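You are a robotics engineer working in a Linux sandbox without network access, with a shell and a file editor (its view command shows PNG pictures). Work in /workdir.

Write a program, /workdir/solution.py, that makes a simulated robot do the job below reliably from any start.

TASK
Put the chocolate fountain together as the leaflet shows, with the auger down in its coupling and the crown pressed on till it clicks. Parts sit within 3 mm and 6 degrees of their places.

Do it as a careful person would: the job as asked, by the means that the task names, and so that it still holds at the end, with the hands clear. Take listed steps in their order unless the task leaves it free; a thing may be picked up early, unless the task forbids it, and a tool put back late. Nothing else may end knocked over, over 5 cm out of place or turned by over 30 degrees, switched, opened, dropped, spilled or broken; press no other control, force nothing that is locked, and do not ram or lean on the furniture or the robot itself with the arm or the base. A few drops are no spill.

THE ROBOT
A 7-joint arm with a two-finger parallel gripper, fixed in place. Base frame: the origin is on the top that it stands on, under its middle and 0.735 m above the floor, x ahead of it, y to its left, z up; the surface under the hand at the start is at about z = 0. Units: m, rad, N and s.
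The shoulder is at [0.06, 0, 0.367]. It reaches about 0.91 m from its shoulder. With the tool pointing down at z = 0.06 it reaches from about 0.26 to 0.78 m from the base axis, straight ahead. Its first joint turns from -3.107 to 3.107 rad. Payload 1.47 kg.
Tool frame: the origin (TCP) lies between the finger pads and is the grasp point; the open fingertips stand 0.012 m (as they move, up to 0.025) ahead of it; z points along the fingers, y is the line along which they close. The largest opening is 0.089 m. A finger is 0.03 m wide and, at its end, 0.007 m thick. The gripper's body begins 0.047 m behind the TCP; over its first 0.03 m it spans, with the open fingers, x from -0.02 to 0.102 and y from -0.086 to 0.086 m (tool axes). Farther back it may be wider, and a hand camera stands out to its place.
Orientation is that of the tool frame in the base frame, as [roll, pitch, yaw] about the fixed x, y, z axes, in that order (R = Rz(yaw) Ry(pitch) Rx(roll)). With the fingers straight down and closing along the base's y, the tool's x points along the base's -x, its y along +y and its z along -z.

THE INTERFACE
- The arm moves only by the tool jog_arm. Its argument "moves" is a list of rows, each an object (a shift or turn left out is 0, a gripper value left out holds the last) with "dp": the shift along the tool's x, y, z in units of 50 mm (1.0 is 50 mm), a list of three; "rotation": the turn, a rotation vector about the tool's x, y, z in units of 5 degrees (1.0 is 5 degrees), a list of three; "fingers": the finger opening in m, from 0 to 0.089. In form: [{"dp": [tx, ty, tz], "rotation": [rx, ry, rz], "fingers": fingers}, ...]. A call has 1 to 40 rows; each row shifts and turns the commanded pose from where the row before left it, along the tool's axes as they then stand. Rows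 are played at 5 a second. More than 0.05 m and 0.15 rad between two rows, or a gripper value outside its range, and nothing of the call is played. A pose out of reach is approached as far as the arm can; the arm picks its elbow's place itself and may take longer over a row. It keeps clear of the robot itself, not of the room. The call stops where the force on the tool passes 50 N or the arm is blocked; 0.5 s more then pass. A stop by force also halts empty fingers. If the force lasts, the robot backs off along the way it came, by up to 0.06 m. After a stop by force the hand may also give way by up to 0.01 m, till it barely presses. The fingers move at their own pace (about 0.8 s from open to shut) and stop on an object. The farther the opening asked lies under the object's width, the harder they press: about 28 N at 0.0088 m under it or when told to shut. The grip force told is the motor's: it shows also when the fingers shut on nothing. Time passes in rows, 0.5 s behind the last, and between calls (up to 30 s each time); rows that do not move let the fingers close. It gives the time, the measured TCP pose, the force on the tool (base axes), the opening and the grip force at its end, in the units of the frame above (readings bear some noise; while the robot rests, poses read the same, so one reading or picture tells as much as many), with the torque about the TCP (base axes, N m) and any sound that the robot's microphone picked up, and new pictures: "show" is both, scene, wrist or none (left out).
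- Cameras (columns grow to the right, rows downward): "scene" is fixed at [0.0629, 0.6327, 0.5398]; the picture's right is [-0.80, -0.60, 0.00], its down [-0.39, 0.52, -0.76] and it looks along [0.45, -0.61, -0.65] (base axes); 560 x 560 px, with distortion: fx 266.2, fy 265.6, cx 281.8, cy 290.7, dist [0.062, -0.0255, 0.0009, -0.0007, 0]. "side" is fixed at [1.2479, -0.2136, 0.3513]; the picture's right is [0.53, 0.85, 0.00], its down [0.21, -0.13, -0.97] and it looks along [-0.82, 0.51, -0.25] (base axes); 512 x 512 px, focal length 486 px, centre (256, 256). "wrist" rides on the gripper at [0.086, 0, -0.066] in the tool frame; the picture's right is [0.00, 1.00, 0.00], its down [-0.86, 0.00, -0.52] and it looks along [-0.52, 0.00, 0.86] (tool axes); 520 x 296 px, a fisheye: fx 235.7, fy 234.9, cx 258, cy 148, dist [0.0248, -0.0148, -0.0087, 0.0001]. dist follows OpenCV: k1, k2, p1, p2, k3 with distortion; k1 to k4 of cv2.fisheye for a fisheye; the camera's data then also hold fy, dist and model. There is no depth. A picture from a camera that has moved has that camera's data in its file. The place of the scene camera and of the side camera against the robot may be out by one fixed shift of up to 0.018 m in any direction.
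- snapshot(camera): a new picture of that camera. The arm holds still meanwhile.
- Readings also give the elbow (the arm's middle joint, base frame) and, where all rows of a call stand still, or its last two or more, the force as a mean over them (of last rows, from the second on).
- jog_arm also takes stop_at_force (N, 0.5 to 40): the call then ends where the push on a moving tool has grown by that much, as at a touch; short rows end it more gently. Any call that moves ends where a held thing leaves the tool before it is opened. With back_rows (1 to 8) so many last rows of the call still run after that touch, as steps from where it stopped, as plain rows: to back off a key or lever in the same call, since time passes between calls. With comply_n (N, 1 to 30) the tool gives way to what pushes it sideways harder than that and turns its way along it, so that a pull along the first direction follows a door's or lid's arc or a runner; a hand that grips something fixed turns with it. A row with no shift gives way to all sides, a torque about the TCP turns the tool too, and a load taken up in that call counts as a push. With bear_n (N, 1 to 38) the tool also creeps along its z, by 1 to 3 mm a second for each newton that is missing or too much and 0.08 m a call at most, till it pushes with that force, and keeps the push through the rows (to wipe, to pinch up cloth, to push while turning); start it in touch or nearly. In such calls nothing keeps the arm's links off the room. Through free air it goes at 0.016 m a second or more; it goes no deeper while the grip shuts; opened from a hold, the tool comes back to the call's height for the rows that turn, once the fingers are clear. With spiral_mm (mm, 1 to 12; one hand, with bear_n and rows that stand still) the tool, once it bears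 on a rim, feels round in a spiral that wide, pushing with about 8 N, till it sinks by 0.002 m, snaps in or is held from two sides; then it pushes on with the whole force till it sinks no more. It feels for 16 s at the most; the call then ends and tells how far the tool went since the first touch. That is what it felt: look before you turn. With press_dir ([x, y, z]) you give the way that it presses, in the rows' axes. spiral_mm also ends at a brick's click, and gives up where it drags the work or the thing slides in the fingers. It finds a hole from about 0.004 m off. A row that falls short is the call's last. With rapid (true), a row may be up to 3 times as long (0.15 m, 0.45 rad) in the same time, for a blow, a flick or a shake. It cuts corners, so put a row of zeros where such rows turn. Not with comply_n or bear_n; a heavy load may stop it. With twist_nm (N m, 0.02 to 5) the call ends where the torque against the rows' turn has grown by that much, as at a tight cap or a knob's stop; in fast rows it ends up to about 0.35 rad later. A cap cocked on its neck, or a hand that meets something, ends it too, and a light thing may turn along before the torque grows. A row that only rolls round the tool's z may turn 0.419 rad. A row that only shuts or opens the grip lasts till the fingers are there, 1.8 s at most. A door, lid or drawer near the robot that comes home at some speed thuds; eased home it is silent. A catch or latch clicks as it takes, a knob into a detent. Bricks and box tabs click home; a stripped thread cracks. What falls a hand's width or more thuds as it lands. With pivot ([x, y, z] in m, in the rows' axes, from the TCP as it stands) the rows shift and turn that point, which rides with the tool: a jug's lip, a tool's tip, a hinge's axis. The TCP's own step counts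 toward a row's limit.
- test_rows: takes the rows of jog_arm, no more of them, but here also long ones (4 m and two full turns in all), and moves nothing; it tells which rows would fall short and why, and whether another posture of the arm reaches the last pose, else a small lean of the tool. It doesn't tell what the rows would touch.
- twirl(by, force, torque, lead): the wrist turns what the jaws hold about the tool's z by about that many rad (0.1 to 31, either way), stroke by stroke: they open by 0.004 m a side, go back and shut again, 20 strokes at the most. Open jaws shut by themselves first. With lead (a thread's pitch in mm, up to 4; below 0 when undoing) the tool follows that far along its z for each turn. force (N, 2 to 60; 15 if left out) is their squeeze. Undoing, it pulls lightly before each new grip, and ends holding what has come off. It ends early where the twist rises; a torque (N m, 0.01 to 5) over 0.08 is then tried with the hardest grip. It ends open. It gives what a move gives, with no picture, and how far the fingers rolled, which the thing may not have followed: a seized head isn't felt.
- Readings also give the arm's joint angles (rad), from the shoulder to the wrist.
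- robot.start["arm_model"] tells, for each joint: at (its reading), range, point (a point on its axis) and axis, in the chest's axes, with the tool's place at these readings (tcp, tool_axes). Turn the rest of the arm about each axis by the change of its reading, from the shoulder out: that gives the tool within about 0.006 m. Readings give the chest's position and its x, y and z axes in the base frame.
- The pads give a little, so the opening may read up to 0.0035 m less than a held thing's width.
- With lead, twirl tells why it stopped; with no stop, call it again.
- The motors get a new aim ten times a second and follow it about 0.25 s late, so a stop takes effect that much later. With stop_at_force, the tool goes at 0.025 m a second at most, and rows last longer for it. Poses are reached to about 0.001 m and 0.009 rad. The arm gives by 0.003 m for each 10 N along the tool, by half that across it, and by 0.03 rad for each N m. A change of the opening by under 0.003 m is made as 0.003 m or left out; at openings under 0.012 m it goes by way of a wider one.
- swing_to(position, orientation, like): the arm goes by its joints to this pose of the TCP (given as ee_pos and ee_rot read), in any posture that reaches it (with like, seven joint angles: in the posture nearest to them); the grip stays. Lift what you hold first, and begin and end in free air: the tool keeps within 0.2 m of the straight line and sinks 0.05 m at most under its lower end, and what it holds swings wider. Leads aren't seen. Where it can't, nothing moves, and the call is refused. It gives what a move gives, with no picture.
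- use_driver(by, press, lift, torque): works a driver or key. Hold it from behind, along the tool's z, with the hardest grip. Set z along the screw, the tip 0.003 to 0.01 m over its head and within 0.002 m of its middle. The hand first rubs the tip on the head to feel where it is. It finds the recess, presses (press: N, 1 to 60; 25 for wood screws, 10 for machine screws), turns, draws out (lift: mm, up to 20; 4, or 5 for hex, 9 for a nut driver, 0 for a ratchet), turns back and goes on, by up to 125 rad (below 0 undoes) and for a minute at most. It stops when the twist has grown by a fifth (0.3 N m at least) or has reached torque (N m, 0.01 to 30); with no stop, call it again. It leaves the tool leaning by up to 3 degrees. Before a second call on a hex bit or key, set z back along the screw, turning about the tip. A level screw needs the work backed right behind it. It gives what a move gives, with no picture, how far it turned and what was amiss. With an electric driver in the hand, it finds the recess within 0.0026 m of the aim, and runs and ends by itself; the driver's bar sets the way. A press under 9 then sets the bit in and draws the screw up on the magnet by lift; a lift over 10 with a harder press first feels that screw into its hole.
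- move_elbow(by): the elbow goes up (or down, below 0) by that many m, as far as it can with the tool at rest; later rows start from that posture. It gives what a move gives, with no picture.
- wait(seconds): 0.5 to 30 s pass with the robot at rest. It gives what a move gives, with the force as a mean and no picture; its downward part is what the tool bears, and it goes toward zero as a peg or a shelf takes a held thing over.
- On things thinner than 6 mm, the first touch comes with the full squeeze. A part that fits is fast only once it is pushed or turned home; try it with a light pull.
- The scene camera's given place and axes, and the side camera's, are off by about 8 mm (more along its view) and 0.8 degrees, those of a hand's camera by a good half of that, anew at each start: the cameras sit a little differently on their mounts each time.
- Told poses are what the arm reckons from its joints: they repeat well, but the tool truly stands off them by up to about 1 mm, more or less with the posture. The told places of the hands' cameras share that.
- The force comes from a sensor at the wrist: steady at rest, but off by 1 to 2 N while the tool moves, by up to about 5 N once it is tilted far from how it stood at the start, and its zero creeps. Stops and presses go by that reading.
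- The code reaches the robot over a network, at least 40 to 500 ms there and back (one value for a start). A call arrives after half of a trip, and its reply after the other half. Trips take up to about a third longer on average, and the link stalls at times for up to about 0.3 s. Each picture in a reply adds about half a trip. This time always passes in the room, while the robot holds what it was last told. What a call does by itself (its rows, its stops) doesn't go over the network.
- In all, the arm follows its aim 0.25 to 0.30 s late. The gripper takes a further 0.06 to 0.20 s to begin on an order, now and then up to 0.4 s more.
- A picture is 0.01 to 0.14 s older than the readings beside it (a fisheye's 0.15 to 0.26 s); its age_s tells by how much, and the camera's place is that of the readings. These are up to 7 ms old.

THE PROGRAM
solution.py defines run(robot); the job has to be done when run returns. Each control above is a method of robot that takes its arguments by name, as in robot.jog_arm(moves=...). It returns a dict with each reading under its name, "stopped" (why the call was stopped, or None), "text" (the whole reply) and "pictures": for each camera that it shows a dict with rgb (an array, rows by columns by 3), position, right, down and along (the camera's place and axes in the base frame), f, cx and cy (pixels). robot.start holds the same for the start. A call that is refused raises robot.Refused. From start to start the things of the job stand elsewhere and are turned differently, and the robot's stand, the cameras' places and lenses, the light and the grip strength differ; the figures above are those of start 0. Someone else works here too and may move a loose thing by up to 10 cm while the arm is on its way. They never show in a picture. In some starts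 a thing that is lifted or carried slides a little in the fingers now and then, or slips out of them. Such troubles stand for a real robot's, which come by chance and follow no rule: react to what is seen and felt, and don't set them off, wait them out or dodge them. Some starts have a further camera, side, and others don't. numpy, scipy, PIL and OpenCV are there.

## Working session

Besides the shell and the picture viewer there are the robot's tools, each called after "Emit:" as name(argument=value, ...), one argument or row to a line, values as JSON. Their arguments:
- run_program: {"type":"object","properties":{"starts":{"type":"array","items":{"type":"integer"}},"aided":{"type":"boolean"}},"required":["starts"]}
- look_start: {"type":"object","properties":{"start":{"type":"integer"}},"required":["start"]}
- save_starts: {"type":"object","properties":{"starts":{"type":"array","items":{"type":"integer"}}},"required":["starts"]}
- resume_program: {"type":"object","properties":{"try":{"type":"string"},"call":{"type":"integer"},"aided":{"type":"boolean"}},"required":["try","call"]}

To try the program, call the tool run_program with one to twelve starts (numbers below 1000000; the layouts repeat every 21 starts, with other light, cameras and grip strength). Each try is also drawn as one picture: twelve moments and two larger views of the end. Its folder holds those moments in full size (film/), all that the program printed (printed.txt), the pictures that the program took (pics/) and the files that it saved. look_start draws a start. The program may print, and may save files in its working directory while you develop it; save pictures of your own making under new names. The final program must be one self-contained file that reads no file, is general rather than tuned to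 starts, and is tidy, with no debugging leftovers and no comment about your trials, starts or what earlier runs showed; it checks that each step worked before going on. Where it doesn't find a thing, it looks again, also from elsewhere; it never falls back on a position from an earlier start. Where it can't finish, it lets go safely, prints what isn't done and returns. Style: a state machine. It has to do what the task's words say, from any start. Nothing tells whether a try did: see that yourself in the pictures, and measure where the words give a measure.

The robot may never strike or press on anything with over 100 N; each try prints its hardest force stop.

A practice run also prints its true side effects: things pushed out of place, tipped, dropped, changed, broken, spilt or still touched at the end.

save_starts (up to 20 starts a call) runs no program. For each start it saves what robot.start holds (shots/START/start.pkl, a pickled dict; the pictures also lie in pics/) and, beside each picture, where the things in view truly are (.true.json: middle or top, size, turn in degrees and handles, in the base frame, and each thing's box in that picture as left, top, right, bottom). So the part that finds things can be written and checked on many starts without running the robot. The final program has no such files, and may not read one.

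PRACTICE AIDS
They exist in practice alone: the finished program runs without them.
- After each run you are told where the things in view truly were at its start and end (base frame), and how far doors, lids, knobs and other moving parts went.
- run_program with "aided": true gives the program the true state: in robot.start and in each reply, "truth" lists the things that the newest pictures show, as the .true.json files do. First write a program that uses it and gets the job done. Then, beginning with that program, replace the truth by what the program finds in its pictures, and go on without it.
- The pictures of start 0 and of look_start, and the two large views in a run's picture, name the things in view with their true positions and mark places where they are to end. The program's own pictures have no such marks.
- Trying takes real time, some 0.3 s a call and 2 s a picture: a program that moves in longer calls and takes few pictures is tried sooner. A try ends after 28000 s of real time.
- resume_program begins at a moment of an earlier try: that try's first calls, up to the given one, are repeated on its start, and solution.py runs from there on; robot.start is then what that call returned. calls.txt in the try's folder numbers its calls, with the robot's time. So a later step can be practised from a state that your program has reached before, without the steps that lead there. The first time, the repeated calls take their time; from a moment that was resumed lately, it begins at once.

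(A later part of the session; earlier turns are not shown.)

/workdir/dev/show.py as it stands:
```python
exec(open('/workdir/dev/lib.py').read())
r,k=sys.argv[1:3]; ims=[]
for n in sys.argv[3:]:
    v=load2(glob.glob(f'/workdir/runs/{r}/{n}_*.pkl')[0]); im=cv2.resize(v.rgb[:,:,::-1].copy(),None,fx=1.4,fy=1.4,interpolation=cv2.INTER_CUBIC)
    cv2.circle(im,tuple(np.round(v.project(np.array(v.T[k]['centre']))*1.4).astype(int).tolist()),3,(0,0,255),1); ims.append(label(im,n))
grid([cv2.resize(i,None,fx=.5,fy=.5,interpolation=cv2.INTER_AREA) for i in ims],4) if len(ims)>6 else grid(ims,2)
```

```bash
cd /workdir; sed -n 300,465p src/30_job.py
```

```text
    def see_shaft(self, views):
        """Measures how the square shaft, or the square hole of the coupling on it, is turned."""
        turns = [square_turn(view, self.fountain.top, 0.0055 if self.fitted < 2 else 0.007) for view in views]
        self.shaft_turn = min(turns, key=lambda angle: np.abs(wrap(np.array(turns) - angle, np.pi / 2)).sum())
        self.shaft_seen_at = self.axis

    def find_fountain(self):
        """Looks for the fountain from farther off, after it has been moved."""
        self.arm.shift(0.1 * UP)
        for distance in (0.36, 0.48):
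            body = find(self.look_twice(self.axis, distance), FOUNTAINS[self.fitted], self.axis, distance / 2)
            if body:
                self.axis = at_height(body.foot, 0)
                return
        raise Trouble("the fountain is not to be seen")

    def search(self):
        """Looks for the part, standing or fallen, around its last known place, then along both trays and before them."""
        part, back = self.part, self.leaflet[1]
        last = self.loose.pop(part.name).foot if part.name in self.loose else self.axis
        spots = [self.axis + way * np.cross(back, UP) - ahead * back for ahead in (0, 0.25) for way in (0, -0.28, 0.28)]
        for middle in [at_height(last, 0)] + sorted(spots, key=lambda place: flat_distance(place, last)):
            try:
                views = self.look_twice(middle, 0.3)
            except NoWay:
                continue
            body = find(views, part.shape, middle + TRAY_FLOOR * UP, 0.3, [self.fountain, *self.others()])
            if body and (part.shape.is_rod or not self.make_out([body])):
                self.loose[part.name] = self.as_it_stands(views, body)
            if body or self.make_out(self.guesses(views, middle, 0.22, 0, 0.018)):
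                return self.grasp
        raise Trouble("it is not to be seen")

    # ---- states: fitting a part

    def next_step(self):
        if self.fitted < len(LEAFLET_ORDER):
            return self.grasp if self.part.name in self.loose else self.search
        return self.finish if self.clicked else self.press_crown

    def seat_plans(self, hold):
        """Ways to look at the fountain past or through the held part, and to lower that onto its seat."""
        part, below = hold.part, self.fountain
        hover = self.axis + (part.entry + 0.028) * UP
        lead = below.placed(below.shape.points[below.shape.points[:, 2] >= min(below.shape.points[:, 2].max(), part.entry)])
        routes, offset = [], None
        for angle in self.shaft_turn + around(4) if part.square else around(24):
            frame = turn(angle * UP)
            place, axes = hold.tool_pose(hover, frame)
            ahead = np.cross(UP, axes[:, 1])
            if offset is None:
                offsets = np.arange(-0.06, 0.031, 0.003)
                hidden = [Body(part.shape, hover + shift * ahead).hides(place + axes @ CAMERA_IN_TOOL + shift * ahead, lead)
                          for shift in offsets]
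                offset = offsets[np.argmin(np.convolve(np.mean(hidden, 1), [1, 1, 1], "same")[1:-1]
                                           + 4 * np.abs(offsets[1:-1])) + 1]
            stops = [self.axis + z * UP for z in np.linspace(hover[2], part.seat, 3)]
            routes.append([hold.tool_pose(foot, frame) for foot in [hover + offset * ahead, *stops]])
        return self.arm.plans(routes, self.room("fountain"), gap=part.width, load=hold.balls(), at_work=True)

    def stand_plans(self, hold):
        """Ways to set the held part down, as upright as can be, at its own place or where a wide part stood.

        A part that is let go leaning on its rim will tip onto that place.
        """
        part, (home, square), room = self.part, self.homes[self.part.name], self.room(hold=hold)

        def awkward(place):
            cramped = max(0, 0.13 - room.gaps(at_height(place, 0.05)))
            return abs(flat_distance(place, self.arm.chain.shoulder) - HANDY_REACH) + 3 * cramped

        vacant = [self.homes[other.name][0] for other in LEAFLET_ORDER[:self.fitted] if other in (BASIN, *DOMES)]
        places = sorted([home] + vacant * (hold.lying and part is not AUGER), key=awkward)[:3]
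        places = [place + self.way_clear_of_plate(place) if self.under_plate(place) else place for place in places]
        angles = square + around(4) if part is AUGER else around(24)
        routes, costs = [], []
        for place, tilt, angle in product(places, np.radians(hold.tilts or [0]), angles):
            frame = turn(angle * UP) @ turn([0, tilt, 0])
            body = Body(part.shape, 0 * UP, frame[:, 2])
            aside = -body.centre if abs(tilt) > np.radians(70) else part.shape.radius * (level(angle) - frame[:, 0])
            routes.append([hold.tool_pose(place + at_height(aside, z - body.lowest), frame) for z in (0.039, 0)])
            costs.append(6 * abs(tilt) + 8 * awkward(place) * hold.lying)
        return self.arm.plans(routes, room, costs, gap=hold.part.width, load=hold.balls(), at_work=True)

    def holds(self, body):
        """The holds in which the part may be taken, best first."""
        part, rolls = self.part, (0, np.pi)
        if part.shape.is_rod and body.tilt > LYING:
            bands = [band for band in part.shape.bands if band[1] - band[3] > 0.025]
            return [Hold.across_rod(part, band, lean, roll) for lean, band, roll in product(np.radians([62, 75, 90]), bands, rolls)]
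        if body.tilt < OVERTURNED:
            leans = (55, 72, 45, 88, 30) if part is CROWN and body.tilt > LYING else part.leans
            return [Hold.planned(part, lean) for lean in np.radians(leans)]
        if part is CROWN:
            return [Hold.by_sleeve(part, lean) for lean in np.radians([60, 52])]
        return [Hold.by_skirt(part, roll) for roll in rolls if part in DOMES]

    def grasp_plans(self, body):
        """Ways to take the part, each with its hold, that leave a way to put it on the fountain or to stand it up."""
        options = []
        for rank, hold in enumerate(self.holds(body)):
            if options and options[0][0].cost < 0.3 * rank:
                break
            onward = self.stand_plans(hold) if hold.lying else self.seat_plans(hold)
            angles = bearing(body.up) + around(1 if hold.lying and body.shape.is_rod else HEADINGS)
            poses = [hold.tool_pose(body.foot, body.frame @ turn(angle * UP)) for angle in angles]
            for along_fingers in (False, True)[body.askew:] if onward else ():
                routes = [[(place + (hold.part.depth + 0.04) * (-axes[:, 2] if along_fingers else body.up), axes),
                           (place, axes), (place + LIFT * UP, axes)] for place, axes in poses]
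                cost = 0.3 * (rank + along_fingers) + onward[0].cost + self.attempt_bias(len(routes))
                cost += [4 * self.hidden_share(body, route[:2]) + body.askew * self.slant(route[1][1]) for route in routes]
                plans = self.arm.plans(routes, self.room(), cost, gap=hold.part.opening, at_work=True)
                options = sorted(options + [(plan, hold) for plan in plans[:4]], key=lambda option: option[0].cost)
        return options

    def hidden_share(self, body, poses):
        """How much of a body's top the other parts would hide from the camera in the worse of some tool poses."""
        points = body.top + np.array([0.012 * level(angle) for angle in around(6)])
        tall = [other for other in self.others() if other.top[2] > body.top[2] + 0.02]
        return max([other.hides(place + axes @ CAMERA_IN_TOOL, points).mean() for place, axes in poses for other in tall],
                   default=0.0)

    @staticmethod
    def slant(axes):
        """A cost on tool axes that do not come from above, with the fingers at one height."""
        return 5 * abs(axes[2, 1]) + 2 * (1 + axes[2, 2])

    def attempt_bias(self, count):
        """A small cost on each heading that changes with every setback, so that a new try differs."""
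        return 0.25 * min(self.setbacks, 1) * np.cos(around(count) + 2.4 * self.setbacks)

    def grasp(self):
        """Takes the part, looking at it from before the fingers, between them and after they close."""
        part, arm, known = self.part, self.arm, self.loose[self.part.name]
        options = self.grasp_plans(known)
        arm.fingers(max([hold.part.opening for _, hold in options[:1]], default=part.opening))
        plan = arm.begin([plan for plan, _ in options], self.room())
        hold, axes = next(hold for option, hold in options if option is plan), plan.route[0][1]
        if abs(arm.gap - hold.part.opening) > 0.003:
            arm.fingers(hold.part.opening)

        view = self.picture()
        middle = at_height(known.foot, known.top[2] - part.shape.height)
        body = refit(view, known) if known.askew else spot(view, part.shape, middle, 0.03, self.others(), 5, part is AUGER)
        if body.match < 0.8 * GOOD_MATCH:
            raise Trouble("it is not where it was")
        self.loose[part.name] = body
        if np.linalg.norm(body.top - known.top) > 0.007 or angle_between(body.up, known.up) > np.radians(5):
            return self.grasp
        axes = tipping(known.up, body.up) @ axes
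        square = square_turn(view, at_height(body.foot, TRAY_RIM), 0.15, "teal") if part is AUGER else 0.0
        self.way_out = plan.route[0][0] - plan.route[1][0]
        grip = hold.foot + part.shape.height * hold.frame[:, 2]
        arm.go(body.top - axes @ grip + self.way_out, axes)
        arm.go(body.top - axes @ grip + 0.003 * UP, step=0.01, stop_at_force=7)

        view = self.picture()
        body = fit(view, body, window=5)
        if body.match < 0.7 * GOOD_MATCH or np.linalg.norm(body.top - self.loose[part.name].top) > 0.003 * (1 + body.askew):
            raise Trouble("it has moved")
        square = square_turn(view, body.top, 0.007) if part is COUPLING else square
        arm.bring(grip, body.top, within=0.001, tries=1)
        arm.fingers(hold.part.width - 0.012)

        view = self.picture()
        self.check_grip(hold)
```

```bash
cd /workdir; cat src/15_vision.py
```

```text
# ---------------------------------------------------------------- seeing

# Middle and spread of each colour in log(red / green), log(blue / green) and log(green).
COLOURS = {"maroon": ((0.68, -0.38, 3.6), (0.17, 0.17, 0.8)), "red": ((1.2, -0.17, 3.5), (0.35, 0.3, 1.0)),
           "cream": ((0.09, -0.23, 5.1), (0.14, 0.16, 0.6)), "black": ((-0.05, -0.12, 2.8), (0.25, 0.25, 0.9)),
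           "steel": ((0.1, -0.18, 4.6), (0.16, 0.2, 1.0)), "teal": ((-0.52, -0.14, 4.1), (0.22, 0.22, 1.0)),
           "dark": ((-0.12, -0.08, 2.3), (0.4, 0.3, 1.0)), "grey": ((0.1, -0.15, 4.0), (0.2, 0.25, 3.0)),
           "pale": ((0.04, -0.09, 5.0), (0.17, 0.2, 1.0))}
GOOD_MATCH, CLEAR_MATCH, SURE_MATCH, MATCH_NOISE = 0.3, 0.42, 0.46, 0.08
# How far a fit may shift a body along x, y and z (m) and tilt it two ways (rad).
STANDING, ASKEW = (0.005, 0.005, 1e-6, 1e-6, 1e-6), (0.004, 0.004, 0.004, 0.08, 0.08)
# How far the camera's shift (m), its turn and the joints' readings (rad) may be off.
MOUNT_DOUBTS = np.array([0.005, 0.005, 0.012] + [0.01] * 3 + [0.003] * 7)


class View:
    """A picture of the wrist camera and the place from which it was taken."""

    def __init__(self, picture, arm, mount, tint):
        self.image = cv2.GaussianBlur(picture["rgb"].astype(np.float32), (0, 0), 0.7) * np.float32(tint)
        self.told_eye = np.array(picture["position"])
        self.told_frame = Rotation.from_matrix(np.column_stack([picture[k] for k in ("right", "down", "along")]))
        self.focal, self.middle = np.array([picture["f"], picture["fy"]]), np.array([picture["cx"], picture["cy"]])
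        self.lens = np.r_[picture["dist"][::-1], 1.0]
        self.place, self.axes, self.gap = arm.place, arm.axes, arm.gap
        self.joint_axes = arm.chain.forward(arm.joints)[3][0]
        self.remount(mount)

    def remount(self, mount):
        """Corrects the told place by a shift and a turn in the camera's axes, and by an error in each joint."""
        slant = turn(mount[6:] @ self.joint_axes)
        self.eye = self.place + slant @ (self.told_eye + self.told_frame.apply(mount[:3]) - self.place)
        self.frame = slant @ self.told_frame.as_matrix() @ turn(mount[3:6])

    def balance(self):
        """Takes out most of the light's colour cast, going by the teal trays, and returns the gains for that."""
        redness, blueness, brightness = np.moveaxis(shades(cv2.GaussianBlur(self.image, (0, 0), 1.3)), -1, 0)
        tray = (redness < -0.15) & (brightness > 3.2)
        if tray.mean() < 0.01:
            return np.ones(3)
        teal = COLOURS["teal"][0]
        gains = np.exp(0.7 * np.array([teal[0] - np.median(redness[tray]), 0, teal[1] - np.median(blueness[tray])]))
        self.image *= gains
        return gains

    def project(self, points):
        ray = (points - self.eye) @ self.frame
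        off_axis = np.hypot(ray[..., 0], ray[..., 1]) + 1e-12
        angle = np.minimum(np.arctan2(off_axis, ray[..., 2]), 1.25)
        return ray[..., :2] * (angle * np.polyval(self.lens, angle ** 2) / off_axis)[..., None] * self.focal + self.middle

    def sample(self, pixels):
        return cv2.remap(self.image, pixels.astype(np.float32), None, cv2.INTER_CUBIC, borderMode=cv2.BORDER_REPLICATE)

    def pixel_size(self, point):
        return np.linalg.norm(point - self.eye) / self.focal[0]

    def shows(self, points, others=()):
        """Which points lie in the picture and behind neither the fingers nor the other bodies."""
        off = np.abs(self.project(points) - self.middle)
        seen = (np.hypot(off[..., 0], off[..., 1]) < 240) & (off[..., 1] < self.middle[1] - 5)
        eye, points_in_tool = (self.eye - self.place) @ self.axes, (points - self.place) @ self.axes
        for x in (-0.017, 0.0, 0.017):
            share = (eye[0] - x) / np.maximum(eye[0] - points_in_tool[..., 0], 1e-6)
            crossing = eye + share[..., None] * (points_in_tool - eye)
            back, out = fingertip(self.gap) + 0.002 - crossing[..., 2], np.abs(crossing[..., 1]) - self.gap / 2
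            thickness = 0.012 + 0.3 * back + 0.05 * (back > 0.04)
            seen &= ~((share < 1) & (back > 0) & (out > -0.0015) & (out < thickness))
        for body in others:
            seen &= ~body.hides(self.eye, points.reshape(-1, 3)).reshape(seen.shape)
        return seen

    def flatten(self, middle, count, pitch):
        """A level square around a point, as seen from above: its colours, and where it shows."""
        steps = np.arange(-count, count + 1) * pitch
        points = middle + np.stack([*np.meshgrid(steps, steps), np.zeros((len(steps),) * 2)], -1)
        return self.sample(self.project(points)), self.shows(points)


def shades(colours):
    red, green, blue = np.moveaxis(np.log(np.maximum(colours, 0) + 5), -1, 0)
    return np.stack([red - green, blue - green, green], -1)


def likeness(colours, name):
    middle, spread = COLOURS[name]
    return np.exp(-0.5 * (((shades(colours) - middle) / spread) ** 2).sum(-1))


def grain(colours, detail=None):
    """The ways of the edges in a picture, or in its fine detail, as doubled angles; of size 1 at a clear edge."""
    across, along = np.gradient(colours if detail is None else detail, axis=(1, 0))
    slope = across + 1j * along
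    return (slope ** 2).sum(-1) / ((np.abs(slope) ** 2).sum(-1) + (2.0 + 0.03 * colours.mean(-1)) ** 2)


def candidates(view, shape, middle, reach, most=4):
    """The places near `middle` at which an upright shape agrees best with the picture."""
    pitch = max(view.pixel_size(middle + shape.height * UP), reach / 200)
    count = int(reach / pitch) + 1
    body = Body(shape, middle)
    in_sight = ~body.hides(view.eye, body.placed(shape.points))
    rings = [(r, z) for number, (r, z, kind) in enumerate(shape.rings)
             if kind != NEAR_STEP and in_sight[shape.ring_of == number].mean() > 0.3]
    terms = [(None, 2 / len(rings), r, z) for r, z in rings] + list(shape.paint)
    score = np.zeros((2 * count + 1,) * 2)
    for colour, weight, radius, z in terms:
        margin = int(radius / pitch) + 2
        colours, seen = view.flatten(middle + z * UP, count + margin, pitch)
        sign = (likeness(colours, colour) if colour else grain(colours)) * seen
        for angle in around(32):
            column, row = margin + np.round(level(angle)[:2] * radius / pitch).astype(int)
            patch = sign[row:row + len(score), column:column + len(score)]
            score += weight / 32 * (patch if colour else (patch * np.exp(-2j * angle)).real)
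    rows, columns = np.nonzero(score == cv2.dilate(score, np.ones((9, 9))))
    best = np.argsort(-score[rows, columns])[:most]
    return [middle + pitch * np.array([columns[k] - count, rows[k] - count, 0]) for k in best]


def edge_offsets(view, pixels, normals, kinds, window):
    """How far along each normal the likeliest edge lies, in pixels, and how clear it is."""
    steps = np.arange(-window - 1.75, window + 1.76, 0.25)
    colours = view.sample(pixels[:, None] + steps[:, None] * normals[:, None])
    grey = colours.mean(2)
    strength = np.where(kinds[:, None] == FAR_RIDGE, (2 * grey[:, 6:-6] - grey[:, 12:] - grey[:, :-12]) / 2,
                        np.linalg.norm(colours[:, 8:-4] - colours[:, 4:-8], axis=2))
    inner, steps = strength[:, 1:-1], steps[7:-7]
    peaks = inner * ((inner >= strength[:, 2:]) & (inner > strength[:, :-2]))
    best = np.argmax(peaks * np.exp(-(steps / window) ** 2), axis=1)
    peak = np.maximum(peaks[np.arange(len(best)), best], 0)
    return steps[best], peak ** 2 / (peak ** 2 + (3.0 + 0.04 * grey.mean(1)) ** 2)


def play_of(body):
    return np.array(ASKEW if body.askew else STANDING)


def fit(view, guess, play=None, others=(), window=3.0, start=(0, 0, 0)):
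    """Shifts and tilts a body, within its play, till its marks lie on the picture's edges."""
    shape, frame, play = guess.shape, guess.frame, play_of(guess) if play is None else np.array(play)
    pivot, marks = guess.top, guess.marks(view.eye)

    def moved(change, points):
        return pivot + change[:3] + (guess.foot + points @ frame.T - pivot) @ turn(frame[:, :2] @ change[3:]).T

    change, body = np.r_[start, 0.0, 0.0], guess
    for reach in (window, (window + 1.5) / 2, 1.5, 1.0, None):
        foot, above = moved(change, np.array([0 * UP, UP]))
        body = Body(shape, foot, above - foot, askew=guess.askew)
        seen = marks[view.shows(moved(change, marks[:, :3]), [body, *others])]
        if len(seen) < 14:
            return body
        points, kinds = seen[:, :3], seen[:, 6]
        pixels = view.project(moved(change, points))
        tangents = view.project(moved(change, points + 1e-4 * seen[:, 3:6])) - pixels
        tangents /= np.linalg.norm(tangents, axis=1, keepdims=True)
        normals = tangents[:, ::-1] * [1, -1]
        offsets, clear = edge_offsets(view, pixels, normals, kinds, reach or 1.5)
        if reach is None:
            body.match = float(np.mean(clear * np.exp(-(offsets / 0.8) ** 2)))
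            return body
        slopes = np.column_stack([((view.project(moved(change + 1e-5 * unit, points)) - pixels) * normals).sum(1) / 1e-5
                                  for unit in np.eye(5)]) * play
        step = np.zeros(5)
        for _ in range(4):
            weights = clear / (1 + ((offsets - slopes @ step) / (0.4 * reach)) ** 2)
            step = np.linalg.solve(slopes.T @ (weights[:, None] * slopes) + np.eye(5),
                                   slopes.T @ (weights * offsets) - change / play)
        change = change + step * play


def best_of(bodies):
    return max(bodies, key=lambda body: body.match)


def refit(view, guess, others=()):
    """The best of the fits that begin at a body's place and a little way around it."""
    starts = [0 * UP] + [0.004 * level(angle) for angle in around(6)]
    return best_of(fit(view, guess, others=others, start=start + z * UP)
                   for start in starts for z in ((-0.006, 0, 0.006) if guess.askew else (0,)))


def painted(view, body, paint=None):
    """How well the colours on and around a body are those of its shape (or of `paint`), from 0 to 1.

    From near by, on the fountain and when it is askew, only the body's own colour counts.
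    """
    agreement, plain = 1.0, body.foot[2] > 0.05 or body.askew or np.linalg.norm(body.top - view.eye) < 0.19
    for colour, sign, radius, z in paint or body.shape.paint[:1 if plain else None]:
        points = body.placed(np.array([radius * level(angle) + z * UP for angle in around(24)]))
        seen = view.shows(points)
        like = likeness(view.sample(view.project(points)[None])[0], colour)[seen]
        share = (like if sign > 0 else 1 - like).sum() / max(seen.sum(), 8)
        agreement *= min(1.0, share / (0.33 if sign > 0 else 0.6)) ** 2
    return agreement


def in_line(view, point, others):
    """Whether a point lies on one line of sight with the top of another body, which may look the same."""
    sights = [other.top - view.eye for other in others]
    return any(angle_between(point - view.eye, sight) * np.linalg.norm(sight) < 0.012 for sight in sights)


def steep(view, point, others=()):
    """Whether the picture shows a point by itself, and from high enough to measure it."""
    return (view.shows(point[None], others)[0] and not in_line(view, point, others)
            and angle_between(view.eye - point, UP) < np.radians(55))


def spot(view, shape, middle, reach, others=(), most=3, may_lean=False):
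    """The standing shape that matches one picture best near `middle`."""
    bodies = [fit(view, Body(shape, foot), others=others) for foot in candidates(view, shape, middle, reach, most)]
    if may_lean:
        bodies = [leaning(view, body) for body in bodies]
    for body in bodies:
        body.match *= np.exp(-may_lean * flat_distance(body.foot, middle) / 0.05)
        body.match *= painted(view, body) * (shape in FOUNTAINS or not in_line(view, body.top, others))
    return best_of(bodies)


def leaning(view, auger):
    """The auger with its head kept and its lean measured, from where its pale flights end over the tray."""
    length, radius, steps = 0.118, 0.0117, np.arange(-0.25, 0.251, 0.006)
    ups = auger.up + np.stack([*np.meshgrid(steps, steps), np.zeros((len(steps),) * 2)], -1).reshape(-1, 3)
    ups /= np.linalg.norm(ups, axis=1, keepdims=True)
    ends = auger.top - length * ups
    facing = np.cross(ups, np.cross(view.eye - ends, ups))
    off_axis = np.linalg.norm(facing, axis=1)
    facing /= off_axis[:, None] + 1e-9
    arc = np.radians(np.arange(-75, 76, 15))[:, None]
    ways = np.cos(arc) * facing[:, None] + np.sin(arc) * np.cross(ups, facing)[:, None]
    inside, outside, spine = (likeness(view.sample(view.project(points)), "steel") ** 0.25 for points in (
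        ends[:, None] + (radius - 0.0015) * ways, ends[:, None] + (radius + 0.0015) * ways,
        auger.top - np.linspace(0.03, length, 6)[:, None] * ups[:, None] + 0.006 * facing[:, None]))
    seen = view.shows(ends[:, None] + radius * ways)
    scores = ((inside - outside) * seen).sum(1) / np.maximum(seen.sum(1), 6) * spine.min(1)
    scores *= np.minimum(1, off_axis / 0.025)
    up = ups[scores.argmax()]
    if scores.max() < 0.25 or angle_between(up, auger.up) < np.radians(1.7):
        return auger
    return Body(auger.shape, auger.top - auger.shape.height * up, up, auger.match)


def find(views, shape, middle, reach, taken=()):
    """The upright shape on which the pictures agree, off the places that are taken, or None."""
    best = None
    for view in views:
        for foot in candidates(view, shape, middle, reach, 8):
            body = fit(view, Body(shape, foot))
            if not steep(view, body.top, taken) or body.match * painted(view, body) < GOOD_MATCH or any(
                    flat_distance(body.foot, other.foot) < max(shape.radius, other.shape.radius) for other in taken):
                continue
            fits = [(other, fit(other, body)) for other in views if steep(other, body.top, taken)]
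            scores = [again.match * painted(other, again) * (flat_distance(again.foot, body.foot) < 0.006)
                      for other, again in fits]
            agreed = Body(shape, np.median([again.foot for _, again in fits], 0), match=sum(scores) / (len(fits) + 0.5))
            if len(fits) > 1 and agreed.match > GOOD_MATCH and (best is None or agreed.match > best.match):
                best = agreed
    return best


def askew_candidates(views, shape, middle, reach, heights, leaflet):
    """For each tilt, the place near `middle` and before the leaflet at which a shape agrees best with the pictures.

    Its lowest point lies between the two heights. A rod that does not stand on the table lies flat there.
    """
    pitch, size = np.array([0.003, 0.003, 0.006]), np.hypot(shape.radius, shape.height / 2)
    corner = at_height(middle - reach, heights[0])
    cells = np.ceil(np.array([2 * reach, 2 * reach, heights[1] - heights[0]]) / pitch).astype(int)
    margin = (size / pitch).astype(int) + 2
    grid = corner + pitch * (np.moveaxis(np.indices(cells + 2 * margin), 0, -1) - margin * [1, 1, 0])
    behind = (corner + pitch * np.moveaxis(np.indices(cells), 0, -1) - leaflet[0]) @ leaflet[1] > 0
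    volumes = []
    for view in views:
        edges = grain(view.image, 2 * (view.image - cv2.GaussianBlur(view.image, (0, 0), 1.5)))
        pixels = view.project(grid).reshape(len(grid), -1, 2).astype(np.float32)
        blur = 0.0018 / view.pixel_size(at_height(middle, np.mean(heights)))
        volumes.append([cv2.remap(cv2.GaussianBlur(layer, (0, 0), blur), pixels, None, cv2.INTER_LINEAR)
                        .reshape(grid.shape[:3]) for layer in (edges.real, edges.imag)])
    tilts = (0, 185) if not shape.is_rod else (70, 105) if heights[0] < 0.05 else (0, 105)
    for tilt in np.arange(*np.radians(tilts), 0.2):
        for heading in around(1 + int(2 * np.pi * abs(np.sin(tilt)) / min(0.3, 0.011 / size))):
            body = Body(shape, at_height(middle, 0), np.cos(tilt) * UP + np.sin(tilt) * level(heading), askew=True)
            body.foot += at_height(middle - body.centre, np.mean(heights) - body.lowest)
            origin, score = at_height(middle, np.mean(heights)), -np.float32(behind)
            for view, (real, imaginary) in zip(views, volumes):
                marks = body.marks(view.eye)
                marks = marks[~body.hides(view.eye, body.placed(marks[:, :3]))][::1 + len(marks) // 70]
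                points = body.placed(marks[:, :3])
                tangents = view.project(body.placed(marks[:, :3] + 1e-4 * marks[:, 3:6])) - view.project(points)
                ways = -np.exp(2j * np.arctan2(tangents[:, 1], tangents[:, 0])) / max(len(marks), 30) / len(views)
                for way, cell in zip(ways.tolist(), np.round((points - origin) / pitch).astype(int) + margin * [1, 1, 0]):
                    box = tuple(map(slice, cell, cell + cells))
                    score += way.real * real[box] + way.imag * imaginary[box]
            cell = np.unravel_index(score.argmax(), cells)
            body.foot, body.match = body.foot - origin + corner + pitch * cell, score[cell]
            yield body


def settle(views, body):
    """Fits a body with all its play to several pictures in turn, and keeps it from sinking into the table."""
    body = Body(body.shape, body.foot, body.up, askew=True)
    for window in (4, 2.5, 1.5):
        for view in views:
            body = fit(view, body, window=window)
            body.foot = body.foot - min(0.0, body.lowest) * UP
    body.match = np.mean([fit(view, body, play_of(body) / 8, window=1.5).match * painted(view, body) for view in views])
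    return body


def find_askew(views, shape, middle, reach, heights, taken, leaflet):
    """The likeliest poses, at different places, of a shape that lies or leans near `middle`, off those that are taken."""
    guesses = sorted(askew_candidates(views, shape, middle, reach, heights, leaflet), key=lambda body: -body.match)
    found = []
    for body in sorted((settle(views, guess) for guess in guesses[:30]), key=lambda body: -body.match):
        if (body.match > GOOD_MATCH and all(np.linalg.norm(body.top - other.top) > 0.015 for other in taken)
                and all(flat_distance(body.centre, other.centre) > 0.04 for other in found)):
            found.append(body)
    return found[:3]


def find_leaflet(view, base):
    """A point on the foot edge of the leaflet that stands by the base and the way to its back, or None."""
    count, pitch = 110, 0.004
    colours, seen = view.flatten(at_height(base, 0), count, pitch)
    paper = likeness(colours, "pale") > 0.3
    depths, widths = np.arange(10, 95), np.arange(-40, 41)
    best = 0.68, None
    for angle in around(240):
        spots = depths[:, None, None] * level(angle)[:2] + widths[:, None] * level(angle + np.pi / 2)[:2]
        columns, rows = np.moveaxis(np.round(spots).astype(int) + count, -1, 0)
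        share = (paper & seen)[rows, columns].sum(1) / np.maximum(seen[rows, columns].sum(1), 25)
        steps = np.correlate(share, np.r_[-np.ones(12), np.ones(12)] / 12, "valid")
        if steps.max() > best[0]:
            best = steps.max(), (at_height(base, 0) + depths[steps.argmax() + 11] * pitch * level(angle), level(angle))
    return best[1]


def square_turn(view, middle, radius, colour=None):
    """The turn of a square, from the ways of the edges (of one colour, if given) around a point."""
    count = max(20, int(radius / view.pixel_size(middle)))
    colours, seen = view.flatten(middle, count, radius / count)
    layers = cv2.GaussianBlur(likeness(colours, colour), (0, 0), 2)[..., None] if colour else colours
    slope = np.gradient(layers, axis=1) + 1j * np.gradient(layers, axis=0)
    within = (np.hypot(*np.mgrid[-count:count + 1, -count:count + 1]) < count) & seen
    weights, ways = np.abs(slope[within]).ravel() ** 2, np.exp(4j * np.angle(slope[within])).ravel()
    way = np.angle(weights @ ways)
    for _ in range(3):
        way = np.angle((weights * np.exp(np.cos(np.angle(ways) - way))) @ ways)
    return way / 4


def calibrate(sightings, mount):
    """Finds how the camera sits and where the things stand, from (view, name, body) sightings from several places."""
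    names = sorted({name for _, name, _ in sightings})
    places = [np.median([body.top[:2] for _, other, body in sightings if other == name], 0) for name in names]
    pixels = [view.project(body.top) for view, _, body in sightings]
    doubts = [np.hypot(0.3, 0.0004 / view.pixel_size(body.top)) for view, _, body in sightings]
    size = len(mount)

    def errors(x):
        for view in {view for view, _, _ in sightings}:
            view.remount(x[:size])
        tops = dict(zip(names, x[size:].reshape(-1, 2)))
        return np.concatenate([(view.project(np.r_[tops[name], body.top[2]]) - pixel) / doubt
                               for (view, name, body), pixel, doubt in zip(sightings, pixels, doubts)]
                              + [x[:size] / MOUNT_DOUBTS])

    x = np.r_[mount, np.ravel(places)]
    for scale in (10.0, 1.5):
        x = least_squares(errors, x, loss="cauchy", f_scale=scale, x_scale=0.001).x
    return x[:size], dict(zip(names, x[size:].reshape(-1, 2)))
```

```bash
cd /workdir; cat dev/lib.py; python dev/show.py 033_start87 tower 143 176 210 250; grep -v "^  " runs/033_start87/log.txt | sed -n 20,60p | cut -c1-200
```

```text
import glob,pickle,time,sys
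for _f in sorted(glob.glob('/workdir/src/*.py')): exec(compile(open(_f).read(),_f,'exec'))
sys.path.insert(0,'/workdir'); from mont import mont
np.set_printoptions(precision=2,suppress=True,linewidth=200)
P=dict(basin=BASIN,coupling=COUPLING,auger=AUGER,tower=TOWER,sieve=SIEVE,large=LARGE,medium=MEDIUM,small=SMALL,crown=CROWN)
SH={'base':BASE,**{k:p.shape for k,p in P.items()}}
def tfoot(v,n): t=v.T[n]; return np.array([*t['centre'][:2],t['foot_top_z'][0]])
def draw(v,bodies,others=(),scale=3,crop=None,gain=1.0):
    im=cv2.resize(np.clip(v.rgb[:,:,::-1]*gain,0,255).astype(np.uint8),None,fx=scale,fy=scale,interpolation=cv2.INTER_CUBIC)
    for b in bodies:
        pts=b.foot+b.shape.points@b.frame.T; seen=v.shows(pts,[b,*others])
        for p,s in zip(v.project(pts),seen): cv2.circle(im,tuple(np.round((p+.5)*scale-.5).astype(int).tolist()),1 if s else 0,(0,255,0) if s else (0,0,255),-1)
    if crop is not None:
        c=np.round(v.project(bodies[0].top)*scale).astype(int); im=cv2.copyMakeBorder(im,*[crop]*4,cv2.BORDER_CONSTANT); c=np.clip(c,0,[520*scale,296*scale]); im=im[c[1]:c[1]+2*crop,c[0]:c[0]+2*crop].copy()
    return im
TN={'coupling':'drive coupling','sieve':'lump sieve','large':'large tier','medium':'medium tier','small':'small tier'}
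import re,types,functools
CHAIN=Chain(pickle.load(open('/workdir/shots/0/start.pkl','rb')))
@functools.cache
def joints_of(d):
    Q={}; q=np.zeros(7)
    for l in open(d+'/log.txt'):
        m=re.match(r"  #(\d+) swing \((\[.*?\])",l)
        if m: q=eval(m[2])
        m=re.match(r"  #(\d+) snap",l)
        if m: Q[int(m[1])]=q
    return Q
def load2(f,mount=None,tint=None):
    d=pickle.load(open(f,'rb')); q=d['q'] if 'q' in d else joints_of(f.rsplit('/',1)[0])[int(f.split('/')[-1][:3])]
    arm=types.SimpleNamespace(place=d['p'],axes=d['R'],gap=d['gap'],joints=np.array(q),chain=CHAIN)
    m=d['mount'] if mount is None else mount; m=np.r_[m,np.zeros(13-len(m))]
    v=View(d['pic'],arm,m,d.get('tint',np.ones(3)) if tint is None else tint); v.T=dict(d['truth']); v.name=f; v.rgb=d['pic']['rgb']
    for k,n in TN.items():
        if n in v.T: v.T[k]=v.T[n]
    return v
def label(im,t): cv2.putText(im,t,(4,16),0,0.5,(0,255,255),1); return im
def grid(ims,cols,out='/tmp/a.png'):
    ims=list(ims)+[0*ims[0]]*(-len(ims)%cols); cv2.imwrite(out,np.vstack([np.hstack(ims[i:i+cols]) for i in range(0,len(ims),cols)]))
STATE carry tower t 210.8 # 138 cpu 52
PRINT carry, tower: the fountain is not where it was
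STATE put_back tower t 215.8 # 143 cpu 53
STATE see_fountain tower t 226.5 # 150 cpu 54
STATE grasp tower t 230.8 # 154 cpu 54
STATE lift tower t 246.3 # 168 cpu 55
STATE carry tower t 248.7 # 171 cpu 55
PRINT carry, tower: the fountain is not where it was
STATE put_back tower t 253.4 # 176 cpu 56
STATE see_fountain tower t 264.0 # 183 cpu 56
STATE grasp tower t 268.4 # 187 cpu 57
STATE lift tower t 289.4 # 202 cpu 58
STATE carry tower t 291.9 # 205 cpu 58
STATE carry tower t 296.5 # 210 cpu 59
STATE carry tower t 300.4 # 214 cpu 59
PRINT carry, tower: the fountain is not where it was
STATE put_back tower t 304.4 # 218 cpu 60
STATE see_fountain tower t 315.7 # 225 cpu 61
STATE grasp tower t 320.5 # 229 cpu 61
STATE lift tower t 340.6 # 242 cpu 62
STATE carry tower t 343.0 # 245 cpu 62
PRINT carry, tower: the fountain is not where it was
STATE put_back tower t 348.1 # 250 cpu 63
STATE see_fountain tower t 358.8 # 257 cpu 63
STATE grasp tower t 363.8 # 261 cpu 63
STATE lift tower t 380.8 # 275 cpu 64
STATE carry tower t 383.2 # 278 cpu 64
PRINT carry, tower: the fountain is not where it was
STATE put_back tower t 387.9 # 283 cpu 65
STATE see_fountain tower t 398.7 # 290 cpu 66
STATE grasp tower t 403.1 # 294 cpu 66
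STATE lift tower t 420.0 # 308 cpu 67
STATE carry tower t 422.4 # 311 cpu 67
PRINT carry, tower: the fountain is not where it was
STATE put_back tower t 427.5 # 316 cpu 68
STATE see_fountain tower t 439.2 # 324 cpu 69
STATE grasp tower t 443.9 # 328 cpu 69
STATE lift tower t 461.2 # 342 cpu 70
STATE carry tower t 463.6 # 345 cpu 70
PRINT carry, tower: the fountain is not where it was
STATE put_back tower t 468.6 # 350 cpu 71
```

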